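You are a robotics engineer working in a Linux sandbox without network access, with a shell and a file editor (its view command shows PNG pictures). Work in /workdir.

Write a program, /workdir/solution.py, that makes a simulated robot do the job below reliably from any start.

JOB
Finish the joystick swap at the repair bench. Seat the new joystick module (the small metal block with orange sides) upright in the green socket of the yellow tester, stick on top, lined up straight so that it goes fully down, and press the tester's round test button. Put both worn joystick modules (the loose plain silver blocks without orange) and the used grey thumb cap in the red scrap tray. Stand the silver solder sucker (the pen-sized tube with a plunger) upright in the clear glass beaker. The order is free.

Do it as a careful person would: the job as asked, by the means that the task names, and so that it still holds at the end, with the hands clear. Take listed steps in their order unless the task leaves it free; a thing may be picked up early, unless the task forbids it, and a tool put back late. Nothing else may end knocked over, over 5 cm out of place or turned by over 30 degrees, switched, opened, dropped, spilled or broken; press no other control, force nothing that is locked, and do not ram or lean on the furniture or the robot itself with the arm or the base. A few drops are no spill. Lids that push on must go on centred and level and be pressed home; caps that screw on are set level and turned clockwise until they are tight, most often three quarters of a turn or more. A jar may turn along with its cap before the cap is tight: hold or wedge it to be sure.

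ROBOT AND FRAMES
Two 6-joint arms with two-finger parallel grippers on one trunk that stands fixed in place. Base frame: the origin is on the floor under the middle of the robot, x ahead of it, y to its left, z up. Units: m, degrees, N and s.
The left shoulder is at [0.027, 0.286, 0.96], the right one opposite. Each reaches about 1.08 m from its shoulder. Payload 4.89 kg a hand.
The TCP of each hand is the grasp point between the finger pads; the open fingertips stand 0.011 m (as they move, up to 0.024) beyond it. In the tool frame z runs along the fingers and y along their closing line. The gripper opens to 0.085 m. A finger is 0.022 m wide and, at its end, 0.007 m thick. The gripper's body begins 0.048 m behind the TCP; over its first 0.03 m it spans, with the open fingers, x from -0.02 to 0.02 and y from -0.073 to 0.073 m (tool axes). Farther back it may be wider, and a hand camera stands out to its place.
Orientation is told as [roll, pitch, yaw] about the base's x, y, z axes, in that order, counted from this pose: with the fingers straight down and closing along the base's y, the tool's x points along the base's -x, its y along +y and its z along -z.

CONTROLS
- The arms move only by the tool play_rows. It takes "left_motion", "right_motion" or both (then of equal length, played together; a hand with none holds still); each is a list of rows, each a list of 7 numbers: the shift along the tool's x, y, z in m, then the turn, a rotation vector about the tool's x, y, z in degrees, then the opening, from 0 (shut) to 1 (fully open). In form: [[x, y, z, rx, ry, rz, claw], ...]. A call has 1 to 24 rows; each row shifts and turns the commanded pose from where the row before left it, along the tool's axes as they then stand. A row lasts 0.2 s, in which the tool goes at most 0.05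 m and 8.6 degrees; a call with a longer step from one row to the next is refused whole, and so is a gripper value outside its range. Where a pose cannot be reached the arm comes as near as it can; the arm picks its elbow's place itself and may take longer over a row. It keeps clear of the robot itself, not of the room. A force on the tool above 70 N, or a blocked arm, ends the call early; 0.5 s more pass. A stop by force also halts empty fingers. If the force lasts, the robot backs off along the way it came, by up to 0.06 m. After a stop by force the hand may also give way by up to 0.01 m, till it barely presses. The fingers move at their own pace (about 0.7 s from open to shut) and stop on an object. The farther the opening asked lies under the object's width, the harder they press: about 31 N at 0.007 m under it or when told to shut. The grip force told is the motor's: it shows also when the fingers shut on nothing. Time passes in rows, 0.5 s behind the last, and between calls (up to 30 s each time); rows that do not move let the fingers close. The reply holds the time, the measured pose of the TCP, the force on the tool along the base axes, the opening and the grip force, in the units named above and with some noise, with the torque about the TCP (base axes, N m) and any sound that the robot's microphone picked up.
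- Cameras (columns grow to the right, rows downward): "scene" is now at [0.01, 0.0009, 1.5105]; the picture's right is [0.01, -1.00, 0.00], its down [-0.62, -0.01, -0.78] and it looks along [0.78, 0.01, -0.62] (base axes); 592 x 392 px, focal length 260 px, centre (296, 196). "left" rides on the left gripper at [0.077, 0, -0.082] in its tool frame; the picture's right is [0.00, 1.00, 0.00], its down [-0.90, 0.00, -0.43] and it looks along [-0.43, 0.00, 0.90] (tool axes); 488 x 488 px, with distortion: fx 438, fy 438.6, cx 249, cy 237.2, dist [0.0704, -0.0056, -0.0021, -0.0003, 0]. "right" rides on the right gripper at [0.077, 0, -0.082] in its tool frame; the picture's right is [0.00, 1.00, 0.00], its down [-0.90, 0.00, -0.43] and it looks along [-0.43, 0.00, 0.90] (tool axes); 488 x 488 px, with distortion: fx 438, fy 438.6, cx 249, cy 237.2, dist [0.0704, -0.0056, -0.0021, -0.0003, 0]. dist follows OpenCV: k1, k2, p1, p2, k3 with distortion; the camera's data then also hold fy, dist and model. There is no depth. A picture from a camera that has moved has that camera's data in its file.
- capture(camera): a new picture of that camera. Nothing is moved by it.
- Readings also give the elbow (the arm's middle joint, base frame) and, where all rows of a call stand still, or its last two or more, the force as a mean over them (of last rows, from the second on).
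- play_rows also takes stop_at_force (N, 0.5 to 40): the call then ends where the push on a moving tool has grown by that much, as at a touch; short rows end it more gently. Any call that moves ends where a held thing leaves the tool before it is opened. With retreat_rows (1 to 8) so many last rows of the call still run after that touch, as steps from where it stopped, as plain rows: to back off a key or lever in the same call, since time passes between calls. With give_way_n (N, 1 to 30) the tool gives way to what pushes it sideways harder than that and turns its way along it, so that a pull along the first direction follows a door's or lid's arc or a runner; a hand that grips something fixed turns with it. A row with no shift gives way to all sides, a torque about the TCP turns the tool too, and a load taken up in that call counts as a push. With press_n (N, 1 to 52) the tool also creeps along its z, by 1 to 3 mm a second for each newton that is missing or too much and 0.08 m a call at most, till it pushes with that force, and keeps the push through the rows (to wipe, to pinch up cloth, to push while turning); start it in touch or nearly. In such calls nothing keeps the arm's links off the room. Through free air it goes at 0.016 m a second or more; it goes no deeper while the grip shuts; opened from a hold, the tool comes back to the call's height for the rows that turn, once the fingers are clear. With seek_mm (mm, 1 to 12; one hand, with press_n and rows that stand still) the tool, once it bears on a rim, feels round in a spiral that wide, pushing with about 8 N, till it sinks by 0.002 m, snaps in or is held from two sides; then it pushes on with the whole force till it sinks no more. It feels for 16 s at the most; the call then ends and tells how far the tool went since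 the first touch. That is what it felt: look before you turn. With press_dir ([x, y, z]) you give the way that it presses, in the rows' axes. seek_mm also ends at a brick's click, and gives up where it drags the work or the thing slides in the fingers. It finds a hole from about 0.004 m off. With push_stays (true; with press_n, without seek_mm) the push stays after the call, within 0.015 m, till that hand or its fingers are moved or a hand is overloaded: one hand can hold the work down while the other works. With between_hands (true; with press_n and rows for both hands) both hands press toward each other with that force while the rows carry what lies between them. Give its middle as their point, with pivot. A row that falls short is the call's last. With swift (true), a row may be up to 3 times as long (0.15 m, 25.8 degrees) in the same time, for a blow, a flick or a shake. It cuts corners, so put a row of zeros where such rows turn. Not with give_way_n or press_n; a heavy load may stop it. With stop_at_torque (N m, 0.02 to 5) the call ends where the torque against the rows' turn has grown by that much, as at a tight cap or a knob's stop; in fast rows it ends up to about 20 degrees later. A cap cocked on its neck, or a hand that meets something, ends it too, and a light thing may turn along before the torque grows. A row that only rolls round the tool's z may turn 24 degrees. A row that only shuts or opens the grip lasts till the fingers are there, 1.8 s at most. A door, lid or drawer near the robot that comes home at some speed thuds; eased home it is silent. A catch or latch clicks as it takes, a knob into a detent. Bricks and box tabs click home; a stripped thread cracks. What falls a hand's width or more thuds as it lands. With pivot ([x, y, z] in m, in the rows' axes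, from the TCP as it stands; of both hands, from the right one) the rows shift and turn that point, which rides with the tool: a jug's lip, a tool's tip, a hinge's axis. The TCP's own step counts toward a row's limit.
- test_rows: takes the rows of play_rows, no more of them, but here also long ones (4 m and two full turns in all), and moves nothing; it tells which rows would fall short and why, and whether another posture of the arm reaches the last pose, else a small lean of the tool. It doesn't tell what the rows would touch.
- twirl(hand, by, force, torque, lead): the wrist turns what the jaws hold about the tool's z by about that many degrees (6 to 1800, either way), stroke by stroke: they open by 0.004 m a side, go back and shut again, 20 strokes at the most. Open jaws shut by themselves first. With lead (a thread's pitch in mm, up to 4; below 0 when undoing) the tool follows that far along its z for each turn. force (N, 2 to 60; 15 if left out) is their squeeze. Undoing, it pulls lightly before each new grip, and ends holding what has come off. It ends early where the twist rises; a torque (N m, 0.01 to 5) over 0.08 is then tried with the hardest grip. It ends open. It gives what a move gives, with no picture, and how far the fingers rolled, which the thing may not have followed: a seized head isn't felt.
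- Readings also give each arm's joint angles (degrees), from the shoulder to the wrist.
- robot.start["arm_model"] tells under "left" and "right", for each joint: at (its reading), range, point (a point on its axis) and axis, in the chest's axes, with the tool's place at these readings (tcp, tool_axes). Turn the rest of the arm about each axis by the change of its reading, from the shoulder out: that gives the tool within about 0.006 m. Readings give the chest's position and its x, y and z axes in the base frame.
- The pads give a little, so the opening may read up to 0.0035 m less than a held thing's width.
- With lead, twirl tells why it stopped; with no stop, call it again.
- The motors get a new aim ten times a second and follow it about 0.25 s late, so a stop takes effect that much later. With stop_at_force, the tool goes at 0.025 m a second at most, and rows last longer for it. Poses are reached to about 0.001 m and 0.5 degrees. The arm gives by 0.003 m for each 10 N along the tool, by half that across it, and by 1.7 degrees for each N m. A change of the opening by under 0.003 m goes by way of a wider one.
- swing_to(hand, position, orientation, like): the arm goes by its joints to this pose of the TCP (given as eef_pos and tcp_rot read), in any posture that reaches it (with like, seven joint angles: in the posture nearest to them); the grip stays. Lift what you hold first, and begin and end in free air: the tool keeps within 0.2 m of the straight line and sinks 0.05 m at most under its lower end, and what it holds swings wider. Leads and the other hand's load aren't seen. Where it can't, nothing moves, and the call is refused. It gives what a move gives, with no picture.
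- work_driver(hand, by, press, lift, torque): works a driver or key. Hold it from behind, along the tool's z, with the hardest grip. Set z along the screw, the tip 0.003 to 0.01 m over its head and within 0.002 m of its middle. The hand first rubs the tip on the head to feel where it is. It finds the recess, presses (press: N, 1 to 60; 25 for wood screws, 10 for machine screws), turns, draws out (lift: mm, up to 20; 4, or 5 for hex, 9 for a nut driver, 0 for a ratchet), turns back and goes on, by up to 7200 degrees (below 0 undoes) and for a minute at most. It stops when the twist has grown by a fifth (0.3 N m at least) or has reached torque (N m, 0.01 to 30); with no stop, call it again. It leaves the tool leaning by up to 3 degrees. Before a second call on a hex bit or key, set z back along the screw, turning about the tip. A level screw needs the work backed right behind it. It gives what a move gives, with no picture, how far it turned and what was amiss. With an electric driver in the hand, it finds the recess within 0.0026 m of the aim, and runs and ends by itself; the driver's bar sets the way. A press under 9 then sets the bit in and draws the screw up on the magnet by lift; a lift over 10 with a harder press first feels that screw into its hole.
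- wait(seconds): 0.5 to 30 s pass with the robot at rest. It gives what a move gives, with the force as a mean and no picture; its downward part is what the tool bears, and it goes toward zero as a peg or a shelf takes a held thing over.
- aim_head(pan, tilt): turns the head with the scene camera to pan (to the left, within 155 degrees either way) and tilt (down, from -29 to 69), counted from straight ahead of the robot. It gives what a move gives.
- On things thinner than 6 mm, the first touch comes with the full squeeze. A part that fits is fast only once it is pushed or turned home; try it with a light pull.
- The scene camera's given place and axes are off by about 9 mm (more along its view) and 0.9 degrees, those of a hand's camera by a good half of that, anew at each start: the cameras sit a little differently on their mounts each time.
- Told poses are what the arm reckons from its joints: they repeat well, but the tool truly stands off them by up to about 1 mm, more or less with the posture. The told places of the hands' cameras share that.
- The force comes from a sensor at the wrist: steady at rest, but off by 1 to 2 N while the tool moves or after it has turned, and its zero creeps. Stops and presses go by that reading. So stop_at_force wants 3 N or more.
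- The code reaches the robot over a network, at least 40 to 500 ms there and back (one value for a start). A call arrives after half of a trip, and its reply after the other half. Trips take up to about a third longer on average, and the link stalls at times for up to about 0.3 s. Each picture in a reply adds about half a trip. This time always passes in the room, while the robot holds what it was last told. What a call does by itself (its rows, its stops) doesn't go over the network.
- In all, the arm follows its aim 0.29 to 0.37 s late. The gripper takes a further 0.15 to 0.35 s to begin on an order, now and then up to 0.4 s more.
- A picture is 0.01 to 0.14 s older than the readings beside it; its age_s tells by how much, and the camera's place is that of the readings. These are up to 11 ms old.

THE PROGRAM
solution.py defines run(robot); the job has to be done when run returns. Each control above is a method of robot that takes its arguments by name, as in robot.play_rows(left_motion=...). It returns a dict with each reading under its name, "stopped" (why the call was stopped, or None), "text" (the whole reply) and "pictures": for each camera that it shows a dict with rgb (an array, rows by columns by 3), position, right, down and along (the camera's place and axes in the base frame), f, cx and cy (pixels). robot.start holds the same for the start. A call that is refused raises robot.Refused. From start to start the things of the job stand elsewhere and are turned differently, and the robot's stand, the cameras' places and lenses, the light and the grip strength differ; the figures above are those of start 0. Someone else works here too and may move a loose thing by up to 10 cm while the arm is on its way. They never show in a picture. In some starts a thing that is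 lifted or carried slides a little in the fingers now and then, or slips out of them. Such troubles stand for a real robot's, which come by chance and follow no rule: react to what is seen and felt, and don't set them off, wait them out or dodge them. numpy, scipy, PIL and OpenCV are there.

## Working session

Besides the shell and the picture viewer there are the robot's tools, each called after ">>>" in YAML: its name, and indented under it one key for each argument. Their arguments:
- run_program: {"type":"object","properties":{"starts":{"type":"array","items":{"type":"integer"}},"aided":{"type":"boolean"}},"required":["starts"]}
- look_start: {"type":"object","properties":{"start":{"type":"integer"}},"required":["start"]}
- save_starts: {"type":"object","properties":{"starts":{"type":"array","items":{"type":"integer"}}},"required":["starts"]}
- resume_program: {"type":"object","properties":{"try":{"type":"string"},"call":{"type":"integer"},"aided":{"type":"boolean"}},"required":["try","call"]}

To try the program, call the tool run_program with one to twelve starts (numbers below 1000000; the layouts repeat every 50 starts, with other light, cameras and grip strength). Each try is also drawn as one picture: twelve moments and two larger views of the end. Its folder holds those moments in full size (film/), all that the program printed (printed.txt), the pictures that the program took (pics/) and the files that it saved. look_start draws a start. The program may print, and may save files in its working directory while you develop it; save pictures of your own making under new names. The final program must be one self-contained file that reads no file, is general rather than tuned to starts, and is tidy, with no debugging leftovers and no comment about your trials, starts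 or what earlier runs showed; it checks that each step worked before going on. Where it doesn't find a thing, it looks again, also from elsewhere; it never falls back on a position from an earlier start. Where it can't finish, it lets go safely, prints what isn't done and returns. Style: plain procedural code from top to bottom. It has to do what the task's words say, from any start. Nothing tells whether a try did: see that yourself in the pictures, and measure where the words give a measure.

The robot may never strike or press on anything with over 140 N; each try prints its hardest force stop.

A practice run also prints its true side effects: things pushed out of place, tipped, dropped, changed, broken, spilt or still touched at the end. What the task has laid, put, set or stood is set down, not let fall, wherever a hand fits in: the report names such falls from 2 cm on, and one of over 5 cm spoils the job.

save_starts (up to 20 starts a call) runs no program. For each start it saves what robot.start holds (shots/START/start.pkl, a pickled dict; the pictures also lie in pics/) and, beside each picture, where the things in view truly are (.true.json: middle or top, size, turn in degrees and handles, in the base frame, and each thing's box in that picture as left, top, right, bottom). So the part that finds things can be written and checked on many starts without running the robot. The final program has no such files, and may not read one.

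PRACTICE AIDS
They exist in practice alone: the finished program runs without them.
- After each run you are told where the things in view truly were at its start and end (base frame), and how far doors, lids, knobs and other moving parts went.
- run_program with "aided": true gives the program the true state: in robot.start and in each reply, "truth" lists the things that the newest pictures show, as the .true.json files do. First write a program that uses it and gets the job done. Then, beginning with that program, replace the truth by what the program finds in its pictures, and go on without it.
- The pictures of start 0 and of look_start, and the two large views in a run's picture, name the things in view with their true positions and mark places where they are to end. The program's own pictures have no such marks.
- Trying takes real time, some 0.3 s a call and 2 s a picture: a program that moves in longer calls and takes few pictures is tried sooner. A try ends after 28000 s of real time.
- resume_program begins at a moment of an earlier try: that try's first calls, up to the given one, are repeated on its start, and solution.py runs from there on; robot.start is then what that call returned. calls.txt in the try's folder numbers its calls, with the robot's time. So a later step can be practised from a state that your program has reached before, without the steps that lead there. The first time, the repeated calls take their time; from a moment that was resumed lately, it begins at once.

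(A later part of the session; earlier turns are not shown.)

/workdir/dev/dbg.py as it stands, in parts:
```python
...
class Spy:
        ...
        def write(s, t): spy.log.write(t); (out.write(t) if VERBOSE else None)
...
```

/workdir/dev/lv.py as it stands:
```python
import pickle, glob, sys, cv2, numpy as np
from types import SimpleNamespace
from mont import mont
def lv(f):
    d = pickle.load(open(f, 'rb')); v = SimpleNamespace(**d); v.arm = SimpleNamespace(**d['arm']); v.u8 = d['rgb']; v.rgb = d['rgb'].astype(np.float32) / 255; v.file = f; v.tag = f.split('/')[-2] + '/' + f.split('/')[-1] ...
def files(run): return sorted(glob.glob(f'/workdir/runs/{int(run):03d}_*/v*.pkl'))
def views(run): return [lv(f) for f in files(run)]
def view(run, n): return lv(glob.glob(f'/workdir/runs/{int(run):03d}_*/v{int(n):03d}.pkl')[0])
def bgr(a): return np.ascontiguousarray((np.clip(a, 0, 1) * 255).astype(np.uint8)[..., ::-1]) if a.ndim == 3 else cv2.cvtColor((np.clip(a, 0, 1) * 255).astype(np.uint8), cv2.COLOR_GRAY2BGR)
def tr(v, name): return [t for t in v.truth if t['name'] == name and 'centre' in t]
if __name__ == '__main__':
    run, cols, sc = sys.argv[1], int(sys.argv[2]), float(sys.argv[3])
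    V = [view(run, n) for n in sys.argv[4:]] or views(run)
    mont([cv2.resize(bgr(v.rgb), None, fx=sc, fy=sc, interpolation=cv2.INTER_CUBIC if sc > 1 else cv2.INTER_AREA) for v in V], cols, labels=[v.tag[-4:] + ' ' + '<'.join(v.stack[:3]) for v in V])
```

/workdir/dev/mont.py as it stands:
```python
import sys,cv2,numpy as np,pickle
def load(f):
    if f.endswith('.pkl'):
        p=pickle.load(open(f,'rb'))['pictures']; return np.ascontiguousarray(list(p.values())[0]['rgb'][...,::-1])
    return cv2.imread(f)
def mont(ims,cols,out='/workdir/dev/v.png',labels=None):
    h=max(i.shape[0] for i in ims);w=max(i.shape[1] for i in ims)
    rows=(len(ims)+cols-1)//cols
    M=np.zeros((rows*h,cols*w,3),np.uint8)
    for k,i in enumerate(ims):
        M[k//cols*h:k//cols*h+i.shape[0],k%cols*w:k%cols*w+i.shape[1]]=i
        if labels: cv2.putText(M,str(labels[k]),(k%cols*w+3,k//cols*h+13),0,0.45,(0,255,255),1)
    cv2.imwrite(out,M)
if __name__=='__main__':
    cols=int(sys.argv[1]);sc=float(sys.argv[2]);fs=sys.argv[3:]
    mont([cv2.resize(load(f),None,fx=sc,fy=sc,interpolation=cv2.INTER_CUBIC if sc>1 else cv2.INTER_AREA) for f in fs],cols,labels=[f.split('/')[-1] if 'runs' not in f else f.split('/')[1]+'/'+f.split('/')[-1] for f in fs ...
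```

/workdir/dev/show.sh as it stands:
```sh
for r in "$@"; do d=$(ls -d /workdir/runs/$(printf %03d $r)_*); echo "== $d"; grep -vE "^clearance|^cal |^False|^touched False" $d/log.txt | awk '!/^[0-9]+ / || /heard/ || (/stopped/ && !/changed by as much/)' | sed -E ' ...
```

>>> run_program:
  starts: [2,3,5,19]
  aided: true

```text
start 2: the program ran to its end; ended at 211 s after 109 calls; force stops 0; side effects: none; picture: runs/010_start2/film.png
truly, at the start (base frame, m): new joystick module middle [0.372, 0.021, 0.861], turned -43.0 degrees; tester socket top [0.52, 0.158, 0.878], turned -90.0 degrees; drift tester test button middle [0.498, 0.098, 0.88], slid to -0.0 (shut 0.0, open 0.002); worn joystick module middle [0.862, -0.149, 0.866], turned -114.0 degrees; scrap tray top [0.622, -0.177, 0.852], turned 161.0 degrees; worn joystick module middle [0.668, -0.082, 0.857], turned -90.0 degrees; used thumb cap middle [0.378, 0.189, 0.859], turned 152.0 degrees; solder sucker middle [0.808, -0.183, 0.865], turned -82.0 degrees; water beaker middle [0.455, -0.167, 0.897], turned -99.0 degrees; stick drift tester middle [0.52, 0.12, 0.867], turned -90.0 degrees; scrap tray middle [0.622, -0.177, 0.867], turned 161.0 degrees
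truly, at the end (base frame, m): tester socket top [0.52, 0.158, 0.878], turned -90.0 degrees; worn joystick module middle [0.622, -0.177, 0.863], turned 161.0 degrees; scrap tray top [0.622, -0.177, 0.852], turned 161.0 degrees; worn joystick module middle [0.597, -0.168, 0.859], turned -109.0 degrees; used thumb cap middle [0.648, -0.185, 0.861], turned 89.0 degrees; solder sucker middle [0.449, -0.165, 0.921], turned -115.0 degrees; water beaker middle [0.455, -0.167, 0.897], turned -99.0 degrees; solder sucker release button middle [0.435, -0.155, 0.976], slid to -0.0 (shut 0.0, open 0.002); solder sucker plunger middle [0.403, -0.138, 1.02], slid to -0.0 (shut 0.0, open 0.036); scrap tray middle [0.622, -0.177, 0.867], turned 161.0 degrees; joystick carton middle [0.786, -0.137, 0.866], turned -92.0 degrees; ring forceps middle [0.811, -0.212, 0.857], turned -90.0 degrees; forceps arm middle [0.799, -0.231, 0.857], turned to 0.0 degrees (shut 0.0, open 32.0); stick drift tester middle [0.52, 0.12, 0.867], turned -90.0 degrees; controller front shell middle [0.789, -0.012, 0.871], turned -90.0 degrees; chip puller arm middle [0.862, -0.218, 0.86], turned to -0.0 degrees (shut 0.0, open 15.0)
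truly, parts that move: drift tester test button slides from 0 (shut) to 2 (open) mm: -0 at the start, -0 to 1.3 on the way, -0 at the end; tweezers leg turns from 0 (shut) to 4 (open) degrees: -0 at the start, -0 to -0 on the way, -0 at the end; long jaw clamp screw turns from 0 (shut) to 720 (open) degrees: 1.3 at the start, 1.3 to 1.3 on the way, 1.3 at the end; short jaw clamp screw turns from 0 (shut) to 63 (open) degrees: 1.5 at the start, 1.5 to 1.5 on the way, 1.5 at the end; short holder jaw slides from 0 (shut) to 1 (open) mm: 0 at the start, 0 to 0 on the way, 0 at the end; solder sucker release button slides from 0 (shut) to 2 (open) mm: -0 at the start, -0 to -0 on the way, -0 at the end; tilt lock knob turns from 0 (shut) to 180 (open) degrees: 0 at the start, 0 to 0 on the way, 0 at the end; solder sucker plunger slides from 0 (shut) to 36 (open) mm: -0 at the start, -0 to -0 on the way, -0 at the end

start 3: the program ran to its end; ended at 175 s after 109 calls; force stops 0; side effects: none; picture: runs/010_start3/film.png
truly, at the start (base frame, m): new joystick module middle [0.31, -0.011, 0.861], turned -37.0 degrees; tester socket top [0.47, 0.108, 0.878], turned -90.0 degrees; drift tester test button middle [0.448, 0.048, 0.88], slid to -0.0 (shut 0.0, open 0.002); worn joystick module middle [0.812, -0.199, 0.866], turned -114.0 degrees; scrap tray top [0.519, -0.174, 0.852], turned 161.0 degrees; worn joystick module middle [0.618, -0.132, 0.857], turned -90.0 degrees; used thumb cap middle [0.345, 0.138, 0.859], turned -102.0 degrees; solder sucker middle [0.758, -0.233, 0.865], turned -82.0 degrees; water beaker middle [0.352, -0.104, 0.897], turned 32.0 degrees; stick drift tester middle [0.47, 0.07, 0.867], turned -90.0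 degrees; tweezers middle [0.641, 0.082, 0.853], turned -90.0 degrees; tweezers leg middle [0.646, 0.08, 0.853], turned to -0.0 degrees (shut 0.0, open 4.0); scrap tray middle [0.519, -0.174, 0.867], turned 161.0 degrees; pry tool middle [0.666, 0.095, 0.852], turned -94.0 degrees; solder sucker plunger middle [0.648, -0.249, 0.865], slid to -0.0 (shut 0.0, open 0.036); solder sucker release button middle [0.703, -0.241, 0.876], slid to -0.0 (shut 0.0, open 0.002)
truly, at the end (base frame, m): new joystick module middle [0.47, 0.108, 0.889], turned -90.0 degrees; tester socket top [0.47, 0.108, 0.878], turned -90.0 degrees; drift tester test button middle [0.448, 0.048, 0.88], slid to -0.0 (shut 0.0, open 0.002); worn joystick module middle [0.519, -0.172, 0.863], turned 160.0 degrees; scrap tray top [0.519, -0.174, 0.852], turned 160.0 degrees; worn joystick module middle [0.494, -0.164, 0.859], turned -110.0 degrees; used thumb cap middle [0.545, -0.182, 0.861], turned -166.0 degrees; solder sucker middle [0.347, -0.102, 0.922], turned -103.0 degrees; water beaker middle [0.353, -0.104, 0.897], turned 32.0 degrees; solder sucker release button middle [0.331, -0.098, 0.976], slid to -0.0 (shut 0.0, open 0.002); solder sucker plunger middle [0.296, -0.09, 1.02], slid to -0.0 (shut 0.0, open 0.036); scrap tray middle [0.519, -0.174, 0.867], turned 160.0 degrees; stick drift tester middle [0.47, 0.07, 0.867], turned -90.0 degrees; joystick carton middle [0.736, -0.187, 0.866], turned -92.0 degrees; controller front shell middle [0.739, -0.062, 0.871], turned -90.0 degrees; controller chassis middle [0.783, -0.05, 0.928], turned -90.0 degrees
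truly, parts that move: drift tester test button slides from 0 (shut) to 2 (open) mm: -0 at the start, -0 to 1.5 on the way, -0 at the end; tweezers leg turns from 0 (shut) to 4 (open) degrees: -0 at the start, -0 to -0 on the way, -0 at the end; solder sucker plunger slides from 0 (shut) to 36 (open) mm: -0 at the start, -0 to -0 on the way, -0 at the end; solder sucker release button slides from 0 (shut) to 2 (open) mm: -0 at the start, -0 to -0 on the way, -0 at the end; bench lamp button slides from 0 (shut) to 2 (open) mm: -0 at the start, -0 to -0 on the way, -0 at the end; long jaw clamp screw turns from 0 (shut) to 720 (open) degrees: 1.3 at the start, 1.3 to 1.3 on the way, 1.3 at the end; short jaw clamp screw turns from 0 (shut) to 63 (open) degrees: 1.5 at the start, 1.5 to 1.5 on the way, 1.5 at the end; short holder jaw slides from 0 (shut) to 1 (open) mm: 0 at the start, 0 to 0 on the way, 0 at the end

start 5: the program ran to its end; ended at 168 s after 97 calls; force stops 0; side effects: none; picture: runs/010_start5/film.png
truly, at the start (base frame, m): new joystick module middle [0.427, -0.056, 0.861], turned -92.0 degrees; tester socket top [0.47, 0.158, 0.878], turned -90.0 degrees; drift tester test button middle [0.448, 0.098, 0.88], slid to -0.0 (shut 0.0, open 0.002); worn joystick module middle [0.812, -0.149, 0.866], turned -114.0 degrees; scrap tray top [0.563, -0.21, 0.852], turned 0.0 degrees; worn joystick module middle [0.618, -0.082, 0.857], turned -90.0 degrees; used thumb cap middle [0.37, -0.02, 0.859], turned 170.0 degrees; solder sucker middle [0.758, -0.183, 0.865], turned -82.0 degrees; water beaker middle [0.532, -0.036, 0.897], turned -177.0 degrees; stick drift tester middle [0.47, 0.12, 0.867], turned -90.0 degrees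; scrap tray middle [0.563, -0.21, 0.867], turned 0.0 degrees; solder sucker plunger middle [0.648, -0.199, 0.865], slid to -0.0 (shut 0.0, open 0.036)
truly, at the end (base frame, m): new joystick module middle [0.47, 0.157, 0.889], turned -90.0 degrees; tester socket top [0.47, 0.158, 0.878], turned -90.0 degrees; scrap tray top [0.563, -0.21, 0.852], turned 0.0 degrees; solder sucker middle [0.756, -0.183, 0.865], turned -83.0 degrees; water beaker middle [0.532, -0.036, 0.897], turned -177.0 degrees; solder sucker release button middle [0.701, -0.19, 0.876], slid to -0.0 (shut 0.0, open 0.002); solder sucker plunger middle [0.645, -0.196, 0.865], slid to -0.0 (shut 0.0, open 0.036); joystick carton middle [0.736, -0.137, 0.866], turned -92.0 degrees; ring forceps middle [0.761, -0.212, 0.857], turned -90.0 degrees; forceps arm middle [0.749, -0.231, 0.857], turned to 0.0 degrees (shut 0.0, open 32.0); tilt lock knob middle [0.814, -0.113, 0.893], turned to 0.0 degrees (shut 0.0, open 180.0); chip puller arm middle [0.813, -0.217, 0.86], turned to -0.0 degrees (shut 0.0, open 15.0); chip puller middle [0.809, -0.2, 0.86], turned -90.0 degrees; scrap tray middle [0.563, -0.21, 0.867], turned 0.0 degrees; controller chassis middle [0.783, 0.0, 0.928], turned -90.0 degrees; controller front shell middle [0.739, -0.012, 0.871], turned -90.0 degrees
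truly, parts that move: drift tester test button slides from 0 (shut) to 2 (open) mm: -0 at the start, -0 to 1.5 on the way, -0 at the end; solder sucker plunger slides from 0 (shut) to 36 (open) mm: -0 at the start, -0 to -0 on the way, -0 at the end; tweezers leg turns from 0 (shut) to 4 (open) degrees: -0 at the start, -0 to -0 on the way, -0 at the end; bench lamp button slides from 0 (shut) to 2 (open) mm: -0 at the start, -0 to -0 on the way, -0 at the end; long jaw clamp screw turns from 0 (shut) to 720 (open) degrees: 1.3 at the start, 1.3 to 1.3 on the way, 1.3 at the end; long holder jaw slides from 0 (shut) to 8 (open) mm: 0 at the start, 0 to 0 on the way, 0 at the end; short jaw clamp screw turns from 0 (shut) to 63 (open) degrees: 1.5 at the start, 1.5 to 1.5 on the way, 1.5 at the end; short holder jaw slides from 0 (shut) to 1 (open) mm: 0 at the start, 0 to 0 on the way, 0 at the end

start 19: the program ran to its end; ended at 190 s after 109 calls; force stops 0; side effects: none; picture: runs/010_start19/film.png
truly, at the start (base frame, m): new joystick module middle [0.617, -0.297, 0.861], turned 136.0 degrees; tester socket top [0.57, 0.108, 0.878], turned -90.0 degrees; drift tester test button middle [0.548, 0.048, 0.88], slid to -0.0 (shut 0.0, open 0.002); worn joystick module middle [0.912, -0.199, 0.866], turned -114.0 degrees; scrap tray top [0.608, -0.138, 0.852], turned -164.0 degrees; worn joystick module middle [0.718, -0.132, 0.857], turned -90.0 degrees; used thumb cap middle [0.49, 0.058, 0.859], turned -106.0 degrees; solder sucker middle [0.858, -0.233, 0.865], turned -82.0 degrees; water beaker middle [0.469, -0.251, 0.897], turned -102.0 degrees; stick drift tester middle [0.57, 0.07, 0.867], turned -90.0 degrees; scrap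 tray middle [0.608, -0.138, 0.867], turned -164.0 degrees; tweezers middle [0.741, 0.082, 0.853], turned -90.0 degrees; tweezers leg middle [0.746, 0.08, 0.853], turned to -0.0 degrees (shut 0.0, open 4.0)
truly, at the end (base frame, m): new joystick module middle [0.57, 0.108, 0.889], turned -90.0 degrees; tester socket top [0.57, 0.108, 0.878], turned -90.0 degrees; drift tester test button middle [0.548, 0.048, 0.88], slid to -0.0 (shut 0.0, open 0.002); worn joystick module middle [0.608, -0.138, 0.863], turned -164.0 degrees; scrap tray top [0.608, -0.138, 0.852], turned -164.0 degrees; worn joystick module middle [0.582, -0.145, 0.859], turned -75.0 degrees; used thumb cap middle [0.633, -0.13, 0.861], turned -105.0 degrees; solder sucker middle [0.464, -0.247, 0.921], turned -123.0 degrees; water beaker middle [0.469, -0.251, 0.897], turned -102.0 degrees; solder sucker release button middle [0.452, -0.236, 0.976], slid to -0.0 (shut 0.0, open 0.002); solder sucker plunger middle [0.422, -0.214, 1.019], slid to -0.0 (shut 0.0, open 0.036); scrap tray middle [0.608, -0.138, 0.867], turned -164.0 degrees; ring forceps middle [0.861, -0.262, 0.857], turned -90.0 degrees; forceps arm middle [0.849, -0.281, 0.857], turned to 0.0 degrees (shut 0.0, open 32.0); stick drift tester middle [0.57, 0.07, 0.867], turned -90.0 degrees; controller front shell middle [0.839, -0.062, 0.871], turned -90.0 degrees
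truly, parts that move: drift tester test button slides from 0 (shut) to 2 (open) mm: -0 at the start, -0 to 1.5 on the way, -0 at the end; tweezers leg turns from 0 (shut) to 4 (open) degrees: -0 at the start, -0 to -0 on the way, -0 at the end; short jaw clamp screw turns from 0 (shut) to 63 (open) degrees: 1.5 at the start, 1.5 to 1.5 on the way, 1.5 at the end; short holder jaw slides from 0 (shut) to 1 (open) mm: 0 at the start, 0 to 0 on the way, 0 at the end; solder sucker release button slides from 0 (shut) to 2 (open) mm: -0 at the start, -0 to -0 on the way, -0 at the end; tilt lock knob turns from 0 (shut) to 180 (open) degrees: 0 at the start, 0 to 0 on the way, 0 at the end; holder cradle turns from 0 (shut) to 40 (open) degrees: -0 at the start, -0 to -0 on the way, -0 at the end; long holder jaw slides from 0 (shut) to 8 (open) mm: 0 at the start, 0 to 0 on the way, 0 at the end
```

```bash
cd /workdir/dev; bash show.sh 10 11 12 13 | grep -vE "^plate|^width|^button"
```

```text
== /workdir/runs/010_start19
/workdir/runs/010_start2
/workdir/runs/010_start3
/workdir/runs/010_start5
/workdir/runs/010_start5/log.txt:1 play_rows 1.9 None []
/workdir/runs/010_start5/log.txt:2 capture left ['snap']
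/workdir/runs/010_start5/log.txt:3 play_rows 5.1 None []
/workdir/runs/010_start5/log.txt:4 capture left ['snap']
/workdir/runs/010_start5/log.txt:5 play_rows 9.5 None []
/workdir/runs/010_start5/log.txt:6 play_rows 12.4 None []
/workdir/runs/010_start5/log.txt:7 capture right ['snap']
/workdir/runs/010_start5/log.txt:8 play_rows 14.9 None []
/workdir/runs/010_start5/log.txt:9 capture right ['snap']
/workdir/runs/010_start5/log.txt:10 play_rows 17.6 None []
/workdir/runs/010_start5/log.txt:11 capture right ['snap']
/workdir/runs/010_start5/log.txt:12 play_rows 20.2 None []
/workdir/runs/010_start5/log.txt:13 capture right ['snap']
/workdir/runs/010_start5/log.txt:14 play_rows 23.1 None []
/workdir/runs/010_start5/log.txt:15 capture right ['snap']
/workdir/runs/010_start5/log.txt:16 play_rows 25.9 None []
/workdir/runs/010_start5/log.txt:17 capture right ['calibrate']
/workdir/runs/010_start5/log.txt:18 play_rows 29.5 None []
/workdir/runs/010_start5/log.txt:19 capture right ['calibrate']
/workdir/runs/010_start5/log.txt:20 play_rows 33.2 None []
/workdir/runs/010_start5/log.txt:21 capture right ['calibrate']
/workdir/runs/010_start5/log.txt:22 play_rows 36.9 None []
/workdir/runs/010_start5/log.txt:23 capture right ['calibrate']
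/workdir/runs/010_start5/log.txt:24 play_rows 40.3 None []
/workdir/runs/010_start5/log.txt:25 capture right ['calibrate']
/workdir/runs/010_start5/log.txt:mount [-0.92 -0.31 -1.63 6.16 9.18 -2.08 -0.89 -0.06 -0.06 0.25] 1.0 0.14520505515188936
/workdir/runs/010_start5/log.txt:26 play_rows 45.2 None []
/workdir/runs/010_start5/log.txt:27 capture right ['snap', 'seat']
/workdir/runs/010_start5/log.txt:mod [ 0.4255 -0.055 0.8639 0. 0. -91.8765] 0.953125
/workdir/runs/010_start5/log.txt:28 play_rows 47.0 None []
/workdir/runs/010_start5/log.txt:29 play_rows 49.4 None []
/workdir/runs/010_start5/log.txt:30 play_rows 51.2 None []
/workdir/runs/010_start5/log.txt:31 play_rows 54.5 None []
/workdir/runs/010_start5/log.txt:32 capture right ['snap', 'seat']
/workdir/runs/010_start5/log.txt:CHANGED new joystick module [ 0.427 -0.056 0.861 0. 0. -92. ] [ 0.471 0.159 0.9 0. 0. -90. ]
/workdir/runs/010_start5/log.txt:plate [-0.0001 0.003 -0.0185] 6dof [ 0. -0.0001 0. 0.1014 1.5519 0.1164]
/workdir/runs/010_start5/log.txt:tester 0.6 plate [-0.0003 0.0008 -0.0185] 0.71875 e [-1.2746 -0.6556 0. ] dyaw -0.9189635861094416
/workdir/runs/010_start5/log.txt:33 play_rows 56.3 None []
/workdir/runs/010_start5/log.txt:34 play_rows 59.9 stopped in row 13 (right hand): the force on the tool changed by as much as was asked; the commanded pose now lies on the row's line, as far along as the tool got ["stop
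/workdir/runs/010_start5/log.txt:INSERT left [-0.3746 0.6444 11.7 ] z -0.5743137809590682
/workdir/runs/010_start5/log.txt:35 play_rows 61.7 None []
/workdir/runs/010_start5/log.txt:36 play_rows 63.1 None []
/workdir/runs/010_start5/log.txt:37 capture right ['snap', 'seat']
/workdir/runs/010_start5/log.txt:CHANGED new joystick module [ 0.471 0.159 0.9 0. 0. -90. ] [ 0.47 0.157 0.889 0. 0. -90. ]
/workdir/runs/010_start5/log.txt:38 play_rows 65.9 None []
/workdir/runs/010_start5/log.txt:39 play_rows 70.3 None []
/workdir/runs/010_start5/log.txt:40 play_rows 73.9 None ['heard: click']
/workdir/runs/010_start5/log.txt:button [ 0. -0.0001 -0.0017 0. -0.5 0. ] [-0.7 -1.2 7.1]
/workdir/runs/010_start5/log.txt:41 play_rows 75.3 None []
/workdir/runs/010_start5/log.txt:42 play_rows 77.4 None []
/workdir/runs/010_start5/log.txt:43 capture right ['snap', 'seat']
/workdir/runs/010_start5/log.txt:44 play_rows 81.2 None []
/workdir/runs/010_start5/log.txt:45 capture right ['snap', 'scrap']
/workdir/runs/010_start5/log.txt:46 play_rows 83.1 None []
/workdir/runs/010_start5/log.txt:47 play_rows 86.3 None []
/workdir/runs/010_start5/log.txt:48 play_rows 88.3 None []
/workdir/runs/010_start5/log.txt:used thumb cap width 0.0164
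/workdir/runs/010_start5/log.txt:49 play_rows 90.1 None []
/workdir/runs/010_start5/log.txt:50 capture right ['snap', 'scrap']
/workdir/runs/010_start5/log.txt:CHANGED used thumb cap [ 0.37 -0.02 0.859 0. 0. 170. ] [ 0.369 -0.02 0.929 1. 0. 170. ]
/workdir/runs/010_start5/log.txt:51 play_rows 94.0 None []
/workdir/runs/010_start5/log.txt:52 capture right ['snap', 'scrap']
/workdir/runs/010_start5/log.txt:CHANGED used thumb cap [ 0.369 -0.02 0.929 1. 0. 170. ] [ 0.536 -0.21 0.921 0. 0. 140. ]
/workdir/runs/010_start5/log.txt:53 play_rows 96.0 None []
/workdir/runs/010_start5/log.txt:54 play_rows 98.7 stopped in row 9 (right hand): the force on the tool changed by as much as was asked; the commanded pose now lies on the row's line, as far along as the tool got ["stopp
/workdir/runs/010_start5/log.txt:set down True -0.00033999999999989594 0.0164
/workdir/runs/010_start5/log.txt:55 play_rows 100.5 None []
/workdir/runs/010_start5/log.txt:56 play_rows 102.1 None []
/workdir/runs/010_start5/log.txt:57 capture right ['snap', 'scrap']
/workdir/runs/010_start5/log.txt:CHANGED used thumb cap [ 0.536 -0.21 0.921 0. 0. 140. ] [ 0.536 -0.21 0.861 0. 0. 141. ]
/workdir/runs/010_start5/log.txt:58 play_rows 105.3 None []
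/workdir/runs/010_start5/log.txt:59 capture right ['snap', 'scrap']
/workdir/runs/010_start5/log.txt:60 play_rows 107.3 None []
/workdir/runs/010_start5/log.txt:61 play_rows 110.5 None []
/workdir/runs/010_start5/log.txt:62 play_rows 112.3 None []
/workdir/runs/010_start5/log.txt:worn joystick module0.019 width 0.0183
/workdir/runs/010_start5/log.txt:63 play_rows 114.1 None []
/workdir/runs/010_start5/log.txt:64 capture right ['snap', 'scrap']
/workdir/runs/010_start5/log.txt:CHANGED worn joystick module0.019 [ 0.618 -0.082 0.857 90. 0. -90. ] [ 0.617 -0.082 0.927 90. 0. -90. ]
/workdir/runs/010_start5/log.txt:65 play_rows 117.3 None []
/workdir/runs/010_start5/log.txt:66 capture right ['snap', 'scrap']
/workdir/runs/010_start5/log.txt:CHANGED worn joystick module0.019 [ 0.617 -0.082 0.927 90. 0. -90. ] [ 0.589 -0.211 0.919 90. 0. -90. ]
/workdir/runs/010_start5/log.txt:67 play_rows 119.3 None []
/workdir/runs/010_start5/log.txt:68 play_rows 122.1 stopped in row 9 (right hand): the force on the tool changed by as much as was asked; the commanded pose now lies on the row's line, as far along as the tool got ["stop
/workdir/runs/010_start5/log.txt:set down True 0.00036000000000002697 0.0183
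/workdir/runs/010_start5/log.txt:69 play_rows 123.9 None []
/workdir/runs/010_start5/log.txt:70 play_rows 125.5 None []
/workdir/runs/010_start5/log.txt:71 capture right ['snap', 'scrap']
/workdir/runs/010_start5/log.txt:CHANGED worn joystick module0.019 [ 0.589 -0.211 0.919 90. 0. -90. ] [ 0.589 -0.209 0.859 90. 0. -90. ]
/workdir/runs/010_start5/log.txt:72 play_rows 129.5 None []
/workdir/runs/010_start5/log.txt:73 capture right ['snap', 'scrap']
/workdir/runs/010_start5/log.txt:74 play_rows 131.3 None []
/workdir/runs/010_start5/log.txt:75 play_rows 134.5 None []
/workdir/runs/010_start5/log.txt:76 play_rows 136.3 None []
/workdir/runs/010_start5/log.txt:worn joystick module0.021 width 0.014
/workdir/runs/010_start5/log.txt:77 play_rows 138.1 None []
/workdir/runs/010_start5/log.txt:78 capture right ['snap', 'scrap']
/workdir/runs/010_start5/log.txt:CHANGED worn joystick module0.021 [ 0.812 -0.149 0.866 180. 0. -114. ] [ 0.813 -0.15 0.937 177. 0. -114. ]
/workdir/runs/010_start5/log.txt:79 play_rows 140.1 None []
/workdir/runs/010_start5/log.txt:80 play_rows 143.5 None []
/workdir/runs/010_start5/log.txt:81 capture right ['snap', 'scrap']
/workdir/runs/010_start5/log.txt:CHANGED worn joystick module0.021 [ 0.813 -0.15 0.937 177. 0. -114. ] [ 0.563 -0.21 0.924 179. 0. 180. ]
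/workdir/runs/010_start5/log.txt:82 play_rows 145.5 None []
/workdir/runs/010_start5/log.txt:83 play_rows 148.6 stopped in row 10 (right hand): the force on the tool changed by as much as was asked; the commanded pose now lies on the row's line, as far along as the tool got ["sto
/workdir/runs/010_start5/log.txt:set down True -0.0028399999999999537 0.014
/workdir/runs/010_start5/log.txt:84 play_rows 150.4 None []
/workdir/runs/010_start5/log.txt:85 play_rows 152.0 None []
/workdir/runs/010_start5/log.txt:86 capture right ['snap', 'scrap']
/workdir/runs/010_start5/log.txt:CHANGED worn joystick module0.021 [ 0.563 -0.21 0.924 179. 0. 180. ] [ 0.564 -0.21 0.863 180. 0. 180. ]
/workdir/runs/010_start5/log.txt:87 play_rows 155.0 None []
/workdir/runs/010_start5/log.txt:88 capture right ['snap', 'sucker']
/workdir/runs/010_start5/log.txt:89 play_rows 157.0 None []
/workdir/runs/010_start5/log.txt:90 play_rows 160.3 None []
/workdir/runs/010_start5/log.txt:91 play_rows 162.1 None []
/workdir/runs/010_start5/log.txt:width 0.02 [-0.4 -0.3 0.1] [ 0.08 -0.02 -0.01]
/workdir/runs/010_start5/log.txt:92 play_rows 164.1 None []
/workdir/runs/010_start5/log.txt:width 0.0 [-0.1 -0.1 -0.2] [ 0.03 -0.02 0. ]
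/workdir/runs/010_start5/log.txt:93 capture right ['snap', 'sucker']
/workdir/runs/010_start5/log.txt:94 play_rows 165.7 stopped in row 1 (right hand): the held thing left the tool; the commanded pose is now the measured one ['stopped in row 1 (right hand): the held thing left the tool; t
/workdir/runs/010_start5/log.txt:TROUBLE stopped in row 1 (right hand): the held thing left the tool; the commanded pose is now the measured one
/workdir/runs/010_start5/log.txt:95 capture right ['snap']
/workdir/runs/010_start5/log.txt:96 play_rows 167.7 None []
/workdir/runs/010_start5/log.txt:97 capture right ['snap']
== 
== 
== grep: /workdir/runs/010_start19: Is a directory
grep: /workdir/runs/010_start2: Is a directory
grep: /workdir/runs/010_start3: Is a directory
ls: cannot access '/workdir/runs/011_*': No such file or directory
grep: /log.txt: No such file or directory
ls: cannot access '/workdir/runs/012_*': No such file or directory
grep: /log.txt: No such file or directory
ls: cannot access '/workdir/runs/013_*': No such file or directory
grep: /log.txt: No such file or directory
```

```bash
cd /workdir/dev; for s in 2 3 19; do grep -E "^set |CHANGED solder" ../runs/010_start$s/log.txt | tail -4 | tr -s ' '; done; grep -h -E "INSERT|^mount" ../runs/010_start*/log.txt | tr -s ' '; sed -n '/^90 /,/^94 /p' ../runs/010_start5/log.txt | cut -c1-170
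python3 - <<'E'
s=open('lv.py').read()
s=s.replace("def files(run): return sorted(glob.glob(f'/workdir/runs/{int(run):03d}_*/v*.pkl'))","def rd(run):\n    a = str(run).split('.'); return f'/workdir/runs/{int(a[0]):03d}_start' + (a[1] if len(a) > 1 else '*')\ndef files(run): return sorted(glob.glob(rd(run) + '/v*.pkl'))")
s=s.replace("glob.glob(f'/workdir/runs/{int(run):03d}_*/v{int(n):03d}.pkl')","glob.glob(rd(run) + f'/v{int(n):03d}.pkl')")
open('lv.py','w').write(s)
E
ls ../runs/010_start19/v*.pkl | tail -7 | xargs -n1 basename | xargs; python3 lv.py 10.19 3 1.2 9 88 101 103 107 109
```

```text
CHANGED solder sucker [ 0.808 -0.183 0.915 1. 0. -82. ] [ 0.447 -0.165 1.049 80. 0. -118. ]
set True [-0.0002 0.0003 -0.0007 0.2 -0.4 0.116 ]
CHANGED solder sucker [ 0.447 -0.165 1.048 80. 0. -118. ] [ 0.441 -0.162 0.928 74. 0. -118. ]
CHANGED solder sucker [ 0.441 -0.162 0.928 74. 0. -118. ] [ 0.449 -0.165 0.921 62. 0. -115. ]
CHANGED solder sucker [ 0.757 -0.233 0.915 0. 0. -82. ] [ 0.342 -0.101 1.049 80. 0. -103. ]
set True [ 0.0002 -0.0008 -0.001 -0.2 -0.1 -0.2914]
CHANGED solder sucker [ 0.343 -0.101 1.05 80. 0. -103. ] [ 0.336 -0.1 0.928 75. 0. -103. ]
CHANGED solder sucker [ 0.336 -0.1 0.928 75. 0. -103. ] [ 0.347 -0.102 0.922 62. 0. -103. ]
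CHANGED solder sucker [ 0.858 -0.233 0.915 0. 0. -82. ] [ 0.46 -0.246 1.047 80. 0. -128. ]
set True [-0.0004 -0.0003 0.0002 1.5 -0.3 1.4706]
CHANGED solder sucker [ 0.46 -0.247 1.047 80. 0. -128. ] [ 0.455 -0.242 0.928 74. 0. -128. ]
CHANGED solder sucker [ 0.455 -0.242 0.928 74. 0. -128. ] [ 0.464 -0.247 0.921 61. 0. -123. ]
mount [ 4.23 -3.01 6.51 -3.41 3.82 2.29 0.95 0.24 1.7 0.23] 1.0 0.10080891032966181
INSERT left [-0.7781 0.3535 11.1 ] z -0.1052594698478515
mount [ 0.78 -0.09 -7.2 6.49 -3.7 -2.23 0.63 0.44 1.39 -0. ] 1.0 0.19104040460579594
INSERT left [-0.087 -0.245 11.1 ] z 0.10885763646939495
mount [ 4.27 2.08 3.29 -11.05 -5.11 3.48 -0.11 -1.42 -0.1 -0.19] 1.0 0.09361498938630441
INSERT left [-0.1002 0.4592 11.3 ] z 0.006456388629172416
mount [-0.92 -0.31 -1.63 6.16 9.18 -2.08 -0.89 -0.06 -0.06 0.25] 1.0 0.14520505515188936
INSERT left [-0.3746 0.6444 11.7 ] z -0.5743137809590682
90 play_rows 160.3 right 11 {'stop_at_force': 4.0} [0.6959, -0.1919, 0.8857] [0.2, -0.5, 7.8] F [-0.1, -0.1, 0.3] [0.01, -0.02, -0.01] w 0.0276 0.0 q [8.2, 31.3, 0.0, 88.
touched False [ 0.0003 -0.0001  0.0019  0.2    -0.5    -0.2   ]
91 play_rows 162.1 right 2 {} [0.6959, -0.1918, 0.8858] [0.2, -0.5, 7.8] F [-0.4, -0.3, 0.1] [0.08, -0.02, -0.01] w 0.02 32.5 q [8.2, 31.3, 0.0, 88.8, 120.5, 89.8, 0.4] N
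width 0.02 [-0.4 -0.3  0.1] [ 0.08 -0.02 -0.01]
92 play_rows 164.1 right 5 {} [0.6954, -0.1921, 0.9341] [0.2, -0.5, 7.8] F [-0.1, -0.1, -0.2] [0.03, -0.02, 0.0] w 0.0 26.2 q [8.2, 28.2, 0.0, 85.7, 114.5, 89.8, 0.4] Non
width 0.0 [-0.1 -0.1 -0.2] [ 0.03 -0.02  0.  ]
93 capture right ['snap', 'sucker']
94 play_rows 165.7 right 17 {} [0.6961, -0.1923, 0.9334] [0.2, -0.4, 7.8] F [0.9, 0.0, -0.7] [-0.02, 0.11, 0.0] w 0.0 26.7 q [8.2, 28.3, 0.0, 85.7, 114.4, 89.8, 0.4] stop
v094.pkl v096.pkl v098.pkl v102.pkl v104.pkl v107.pkl v109.pklTraceback (most recent call last):
  File "/workdir/dev/lv.py", line 15, in <module>
    V = [view(run, n) for n in sys.argv[4:]] or views(run)
         ~~~~^^^^^^^^
  File "/workdir/dev/lv.py", line 10, in view
    def view(run, n): return lv(glob.glob(rd(run) + f'/v{int(n):03d}.pkl')[0])
                                ~~~~~~~~~~~~~~~~~~~~~~~~~~~~~~~~~~~~~~~~~~^^^
IndexError: list index out of range
```

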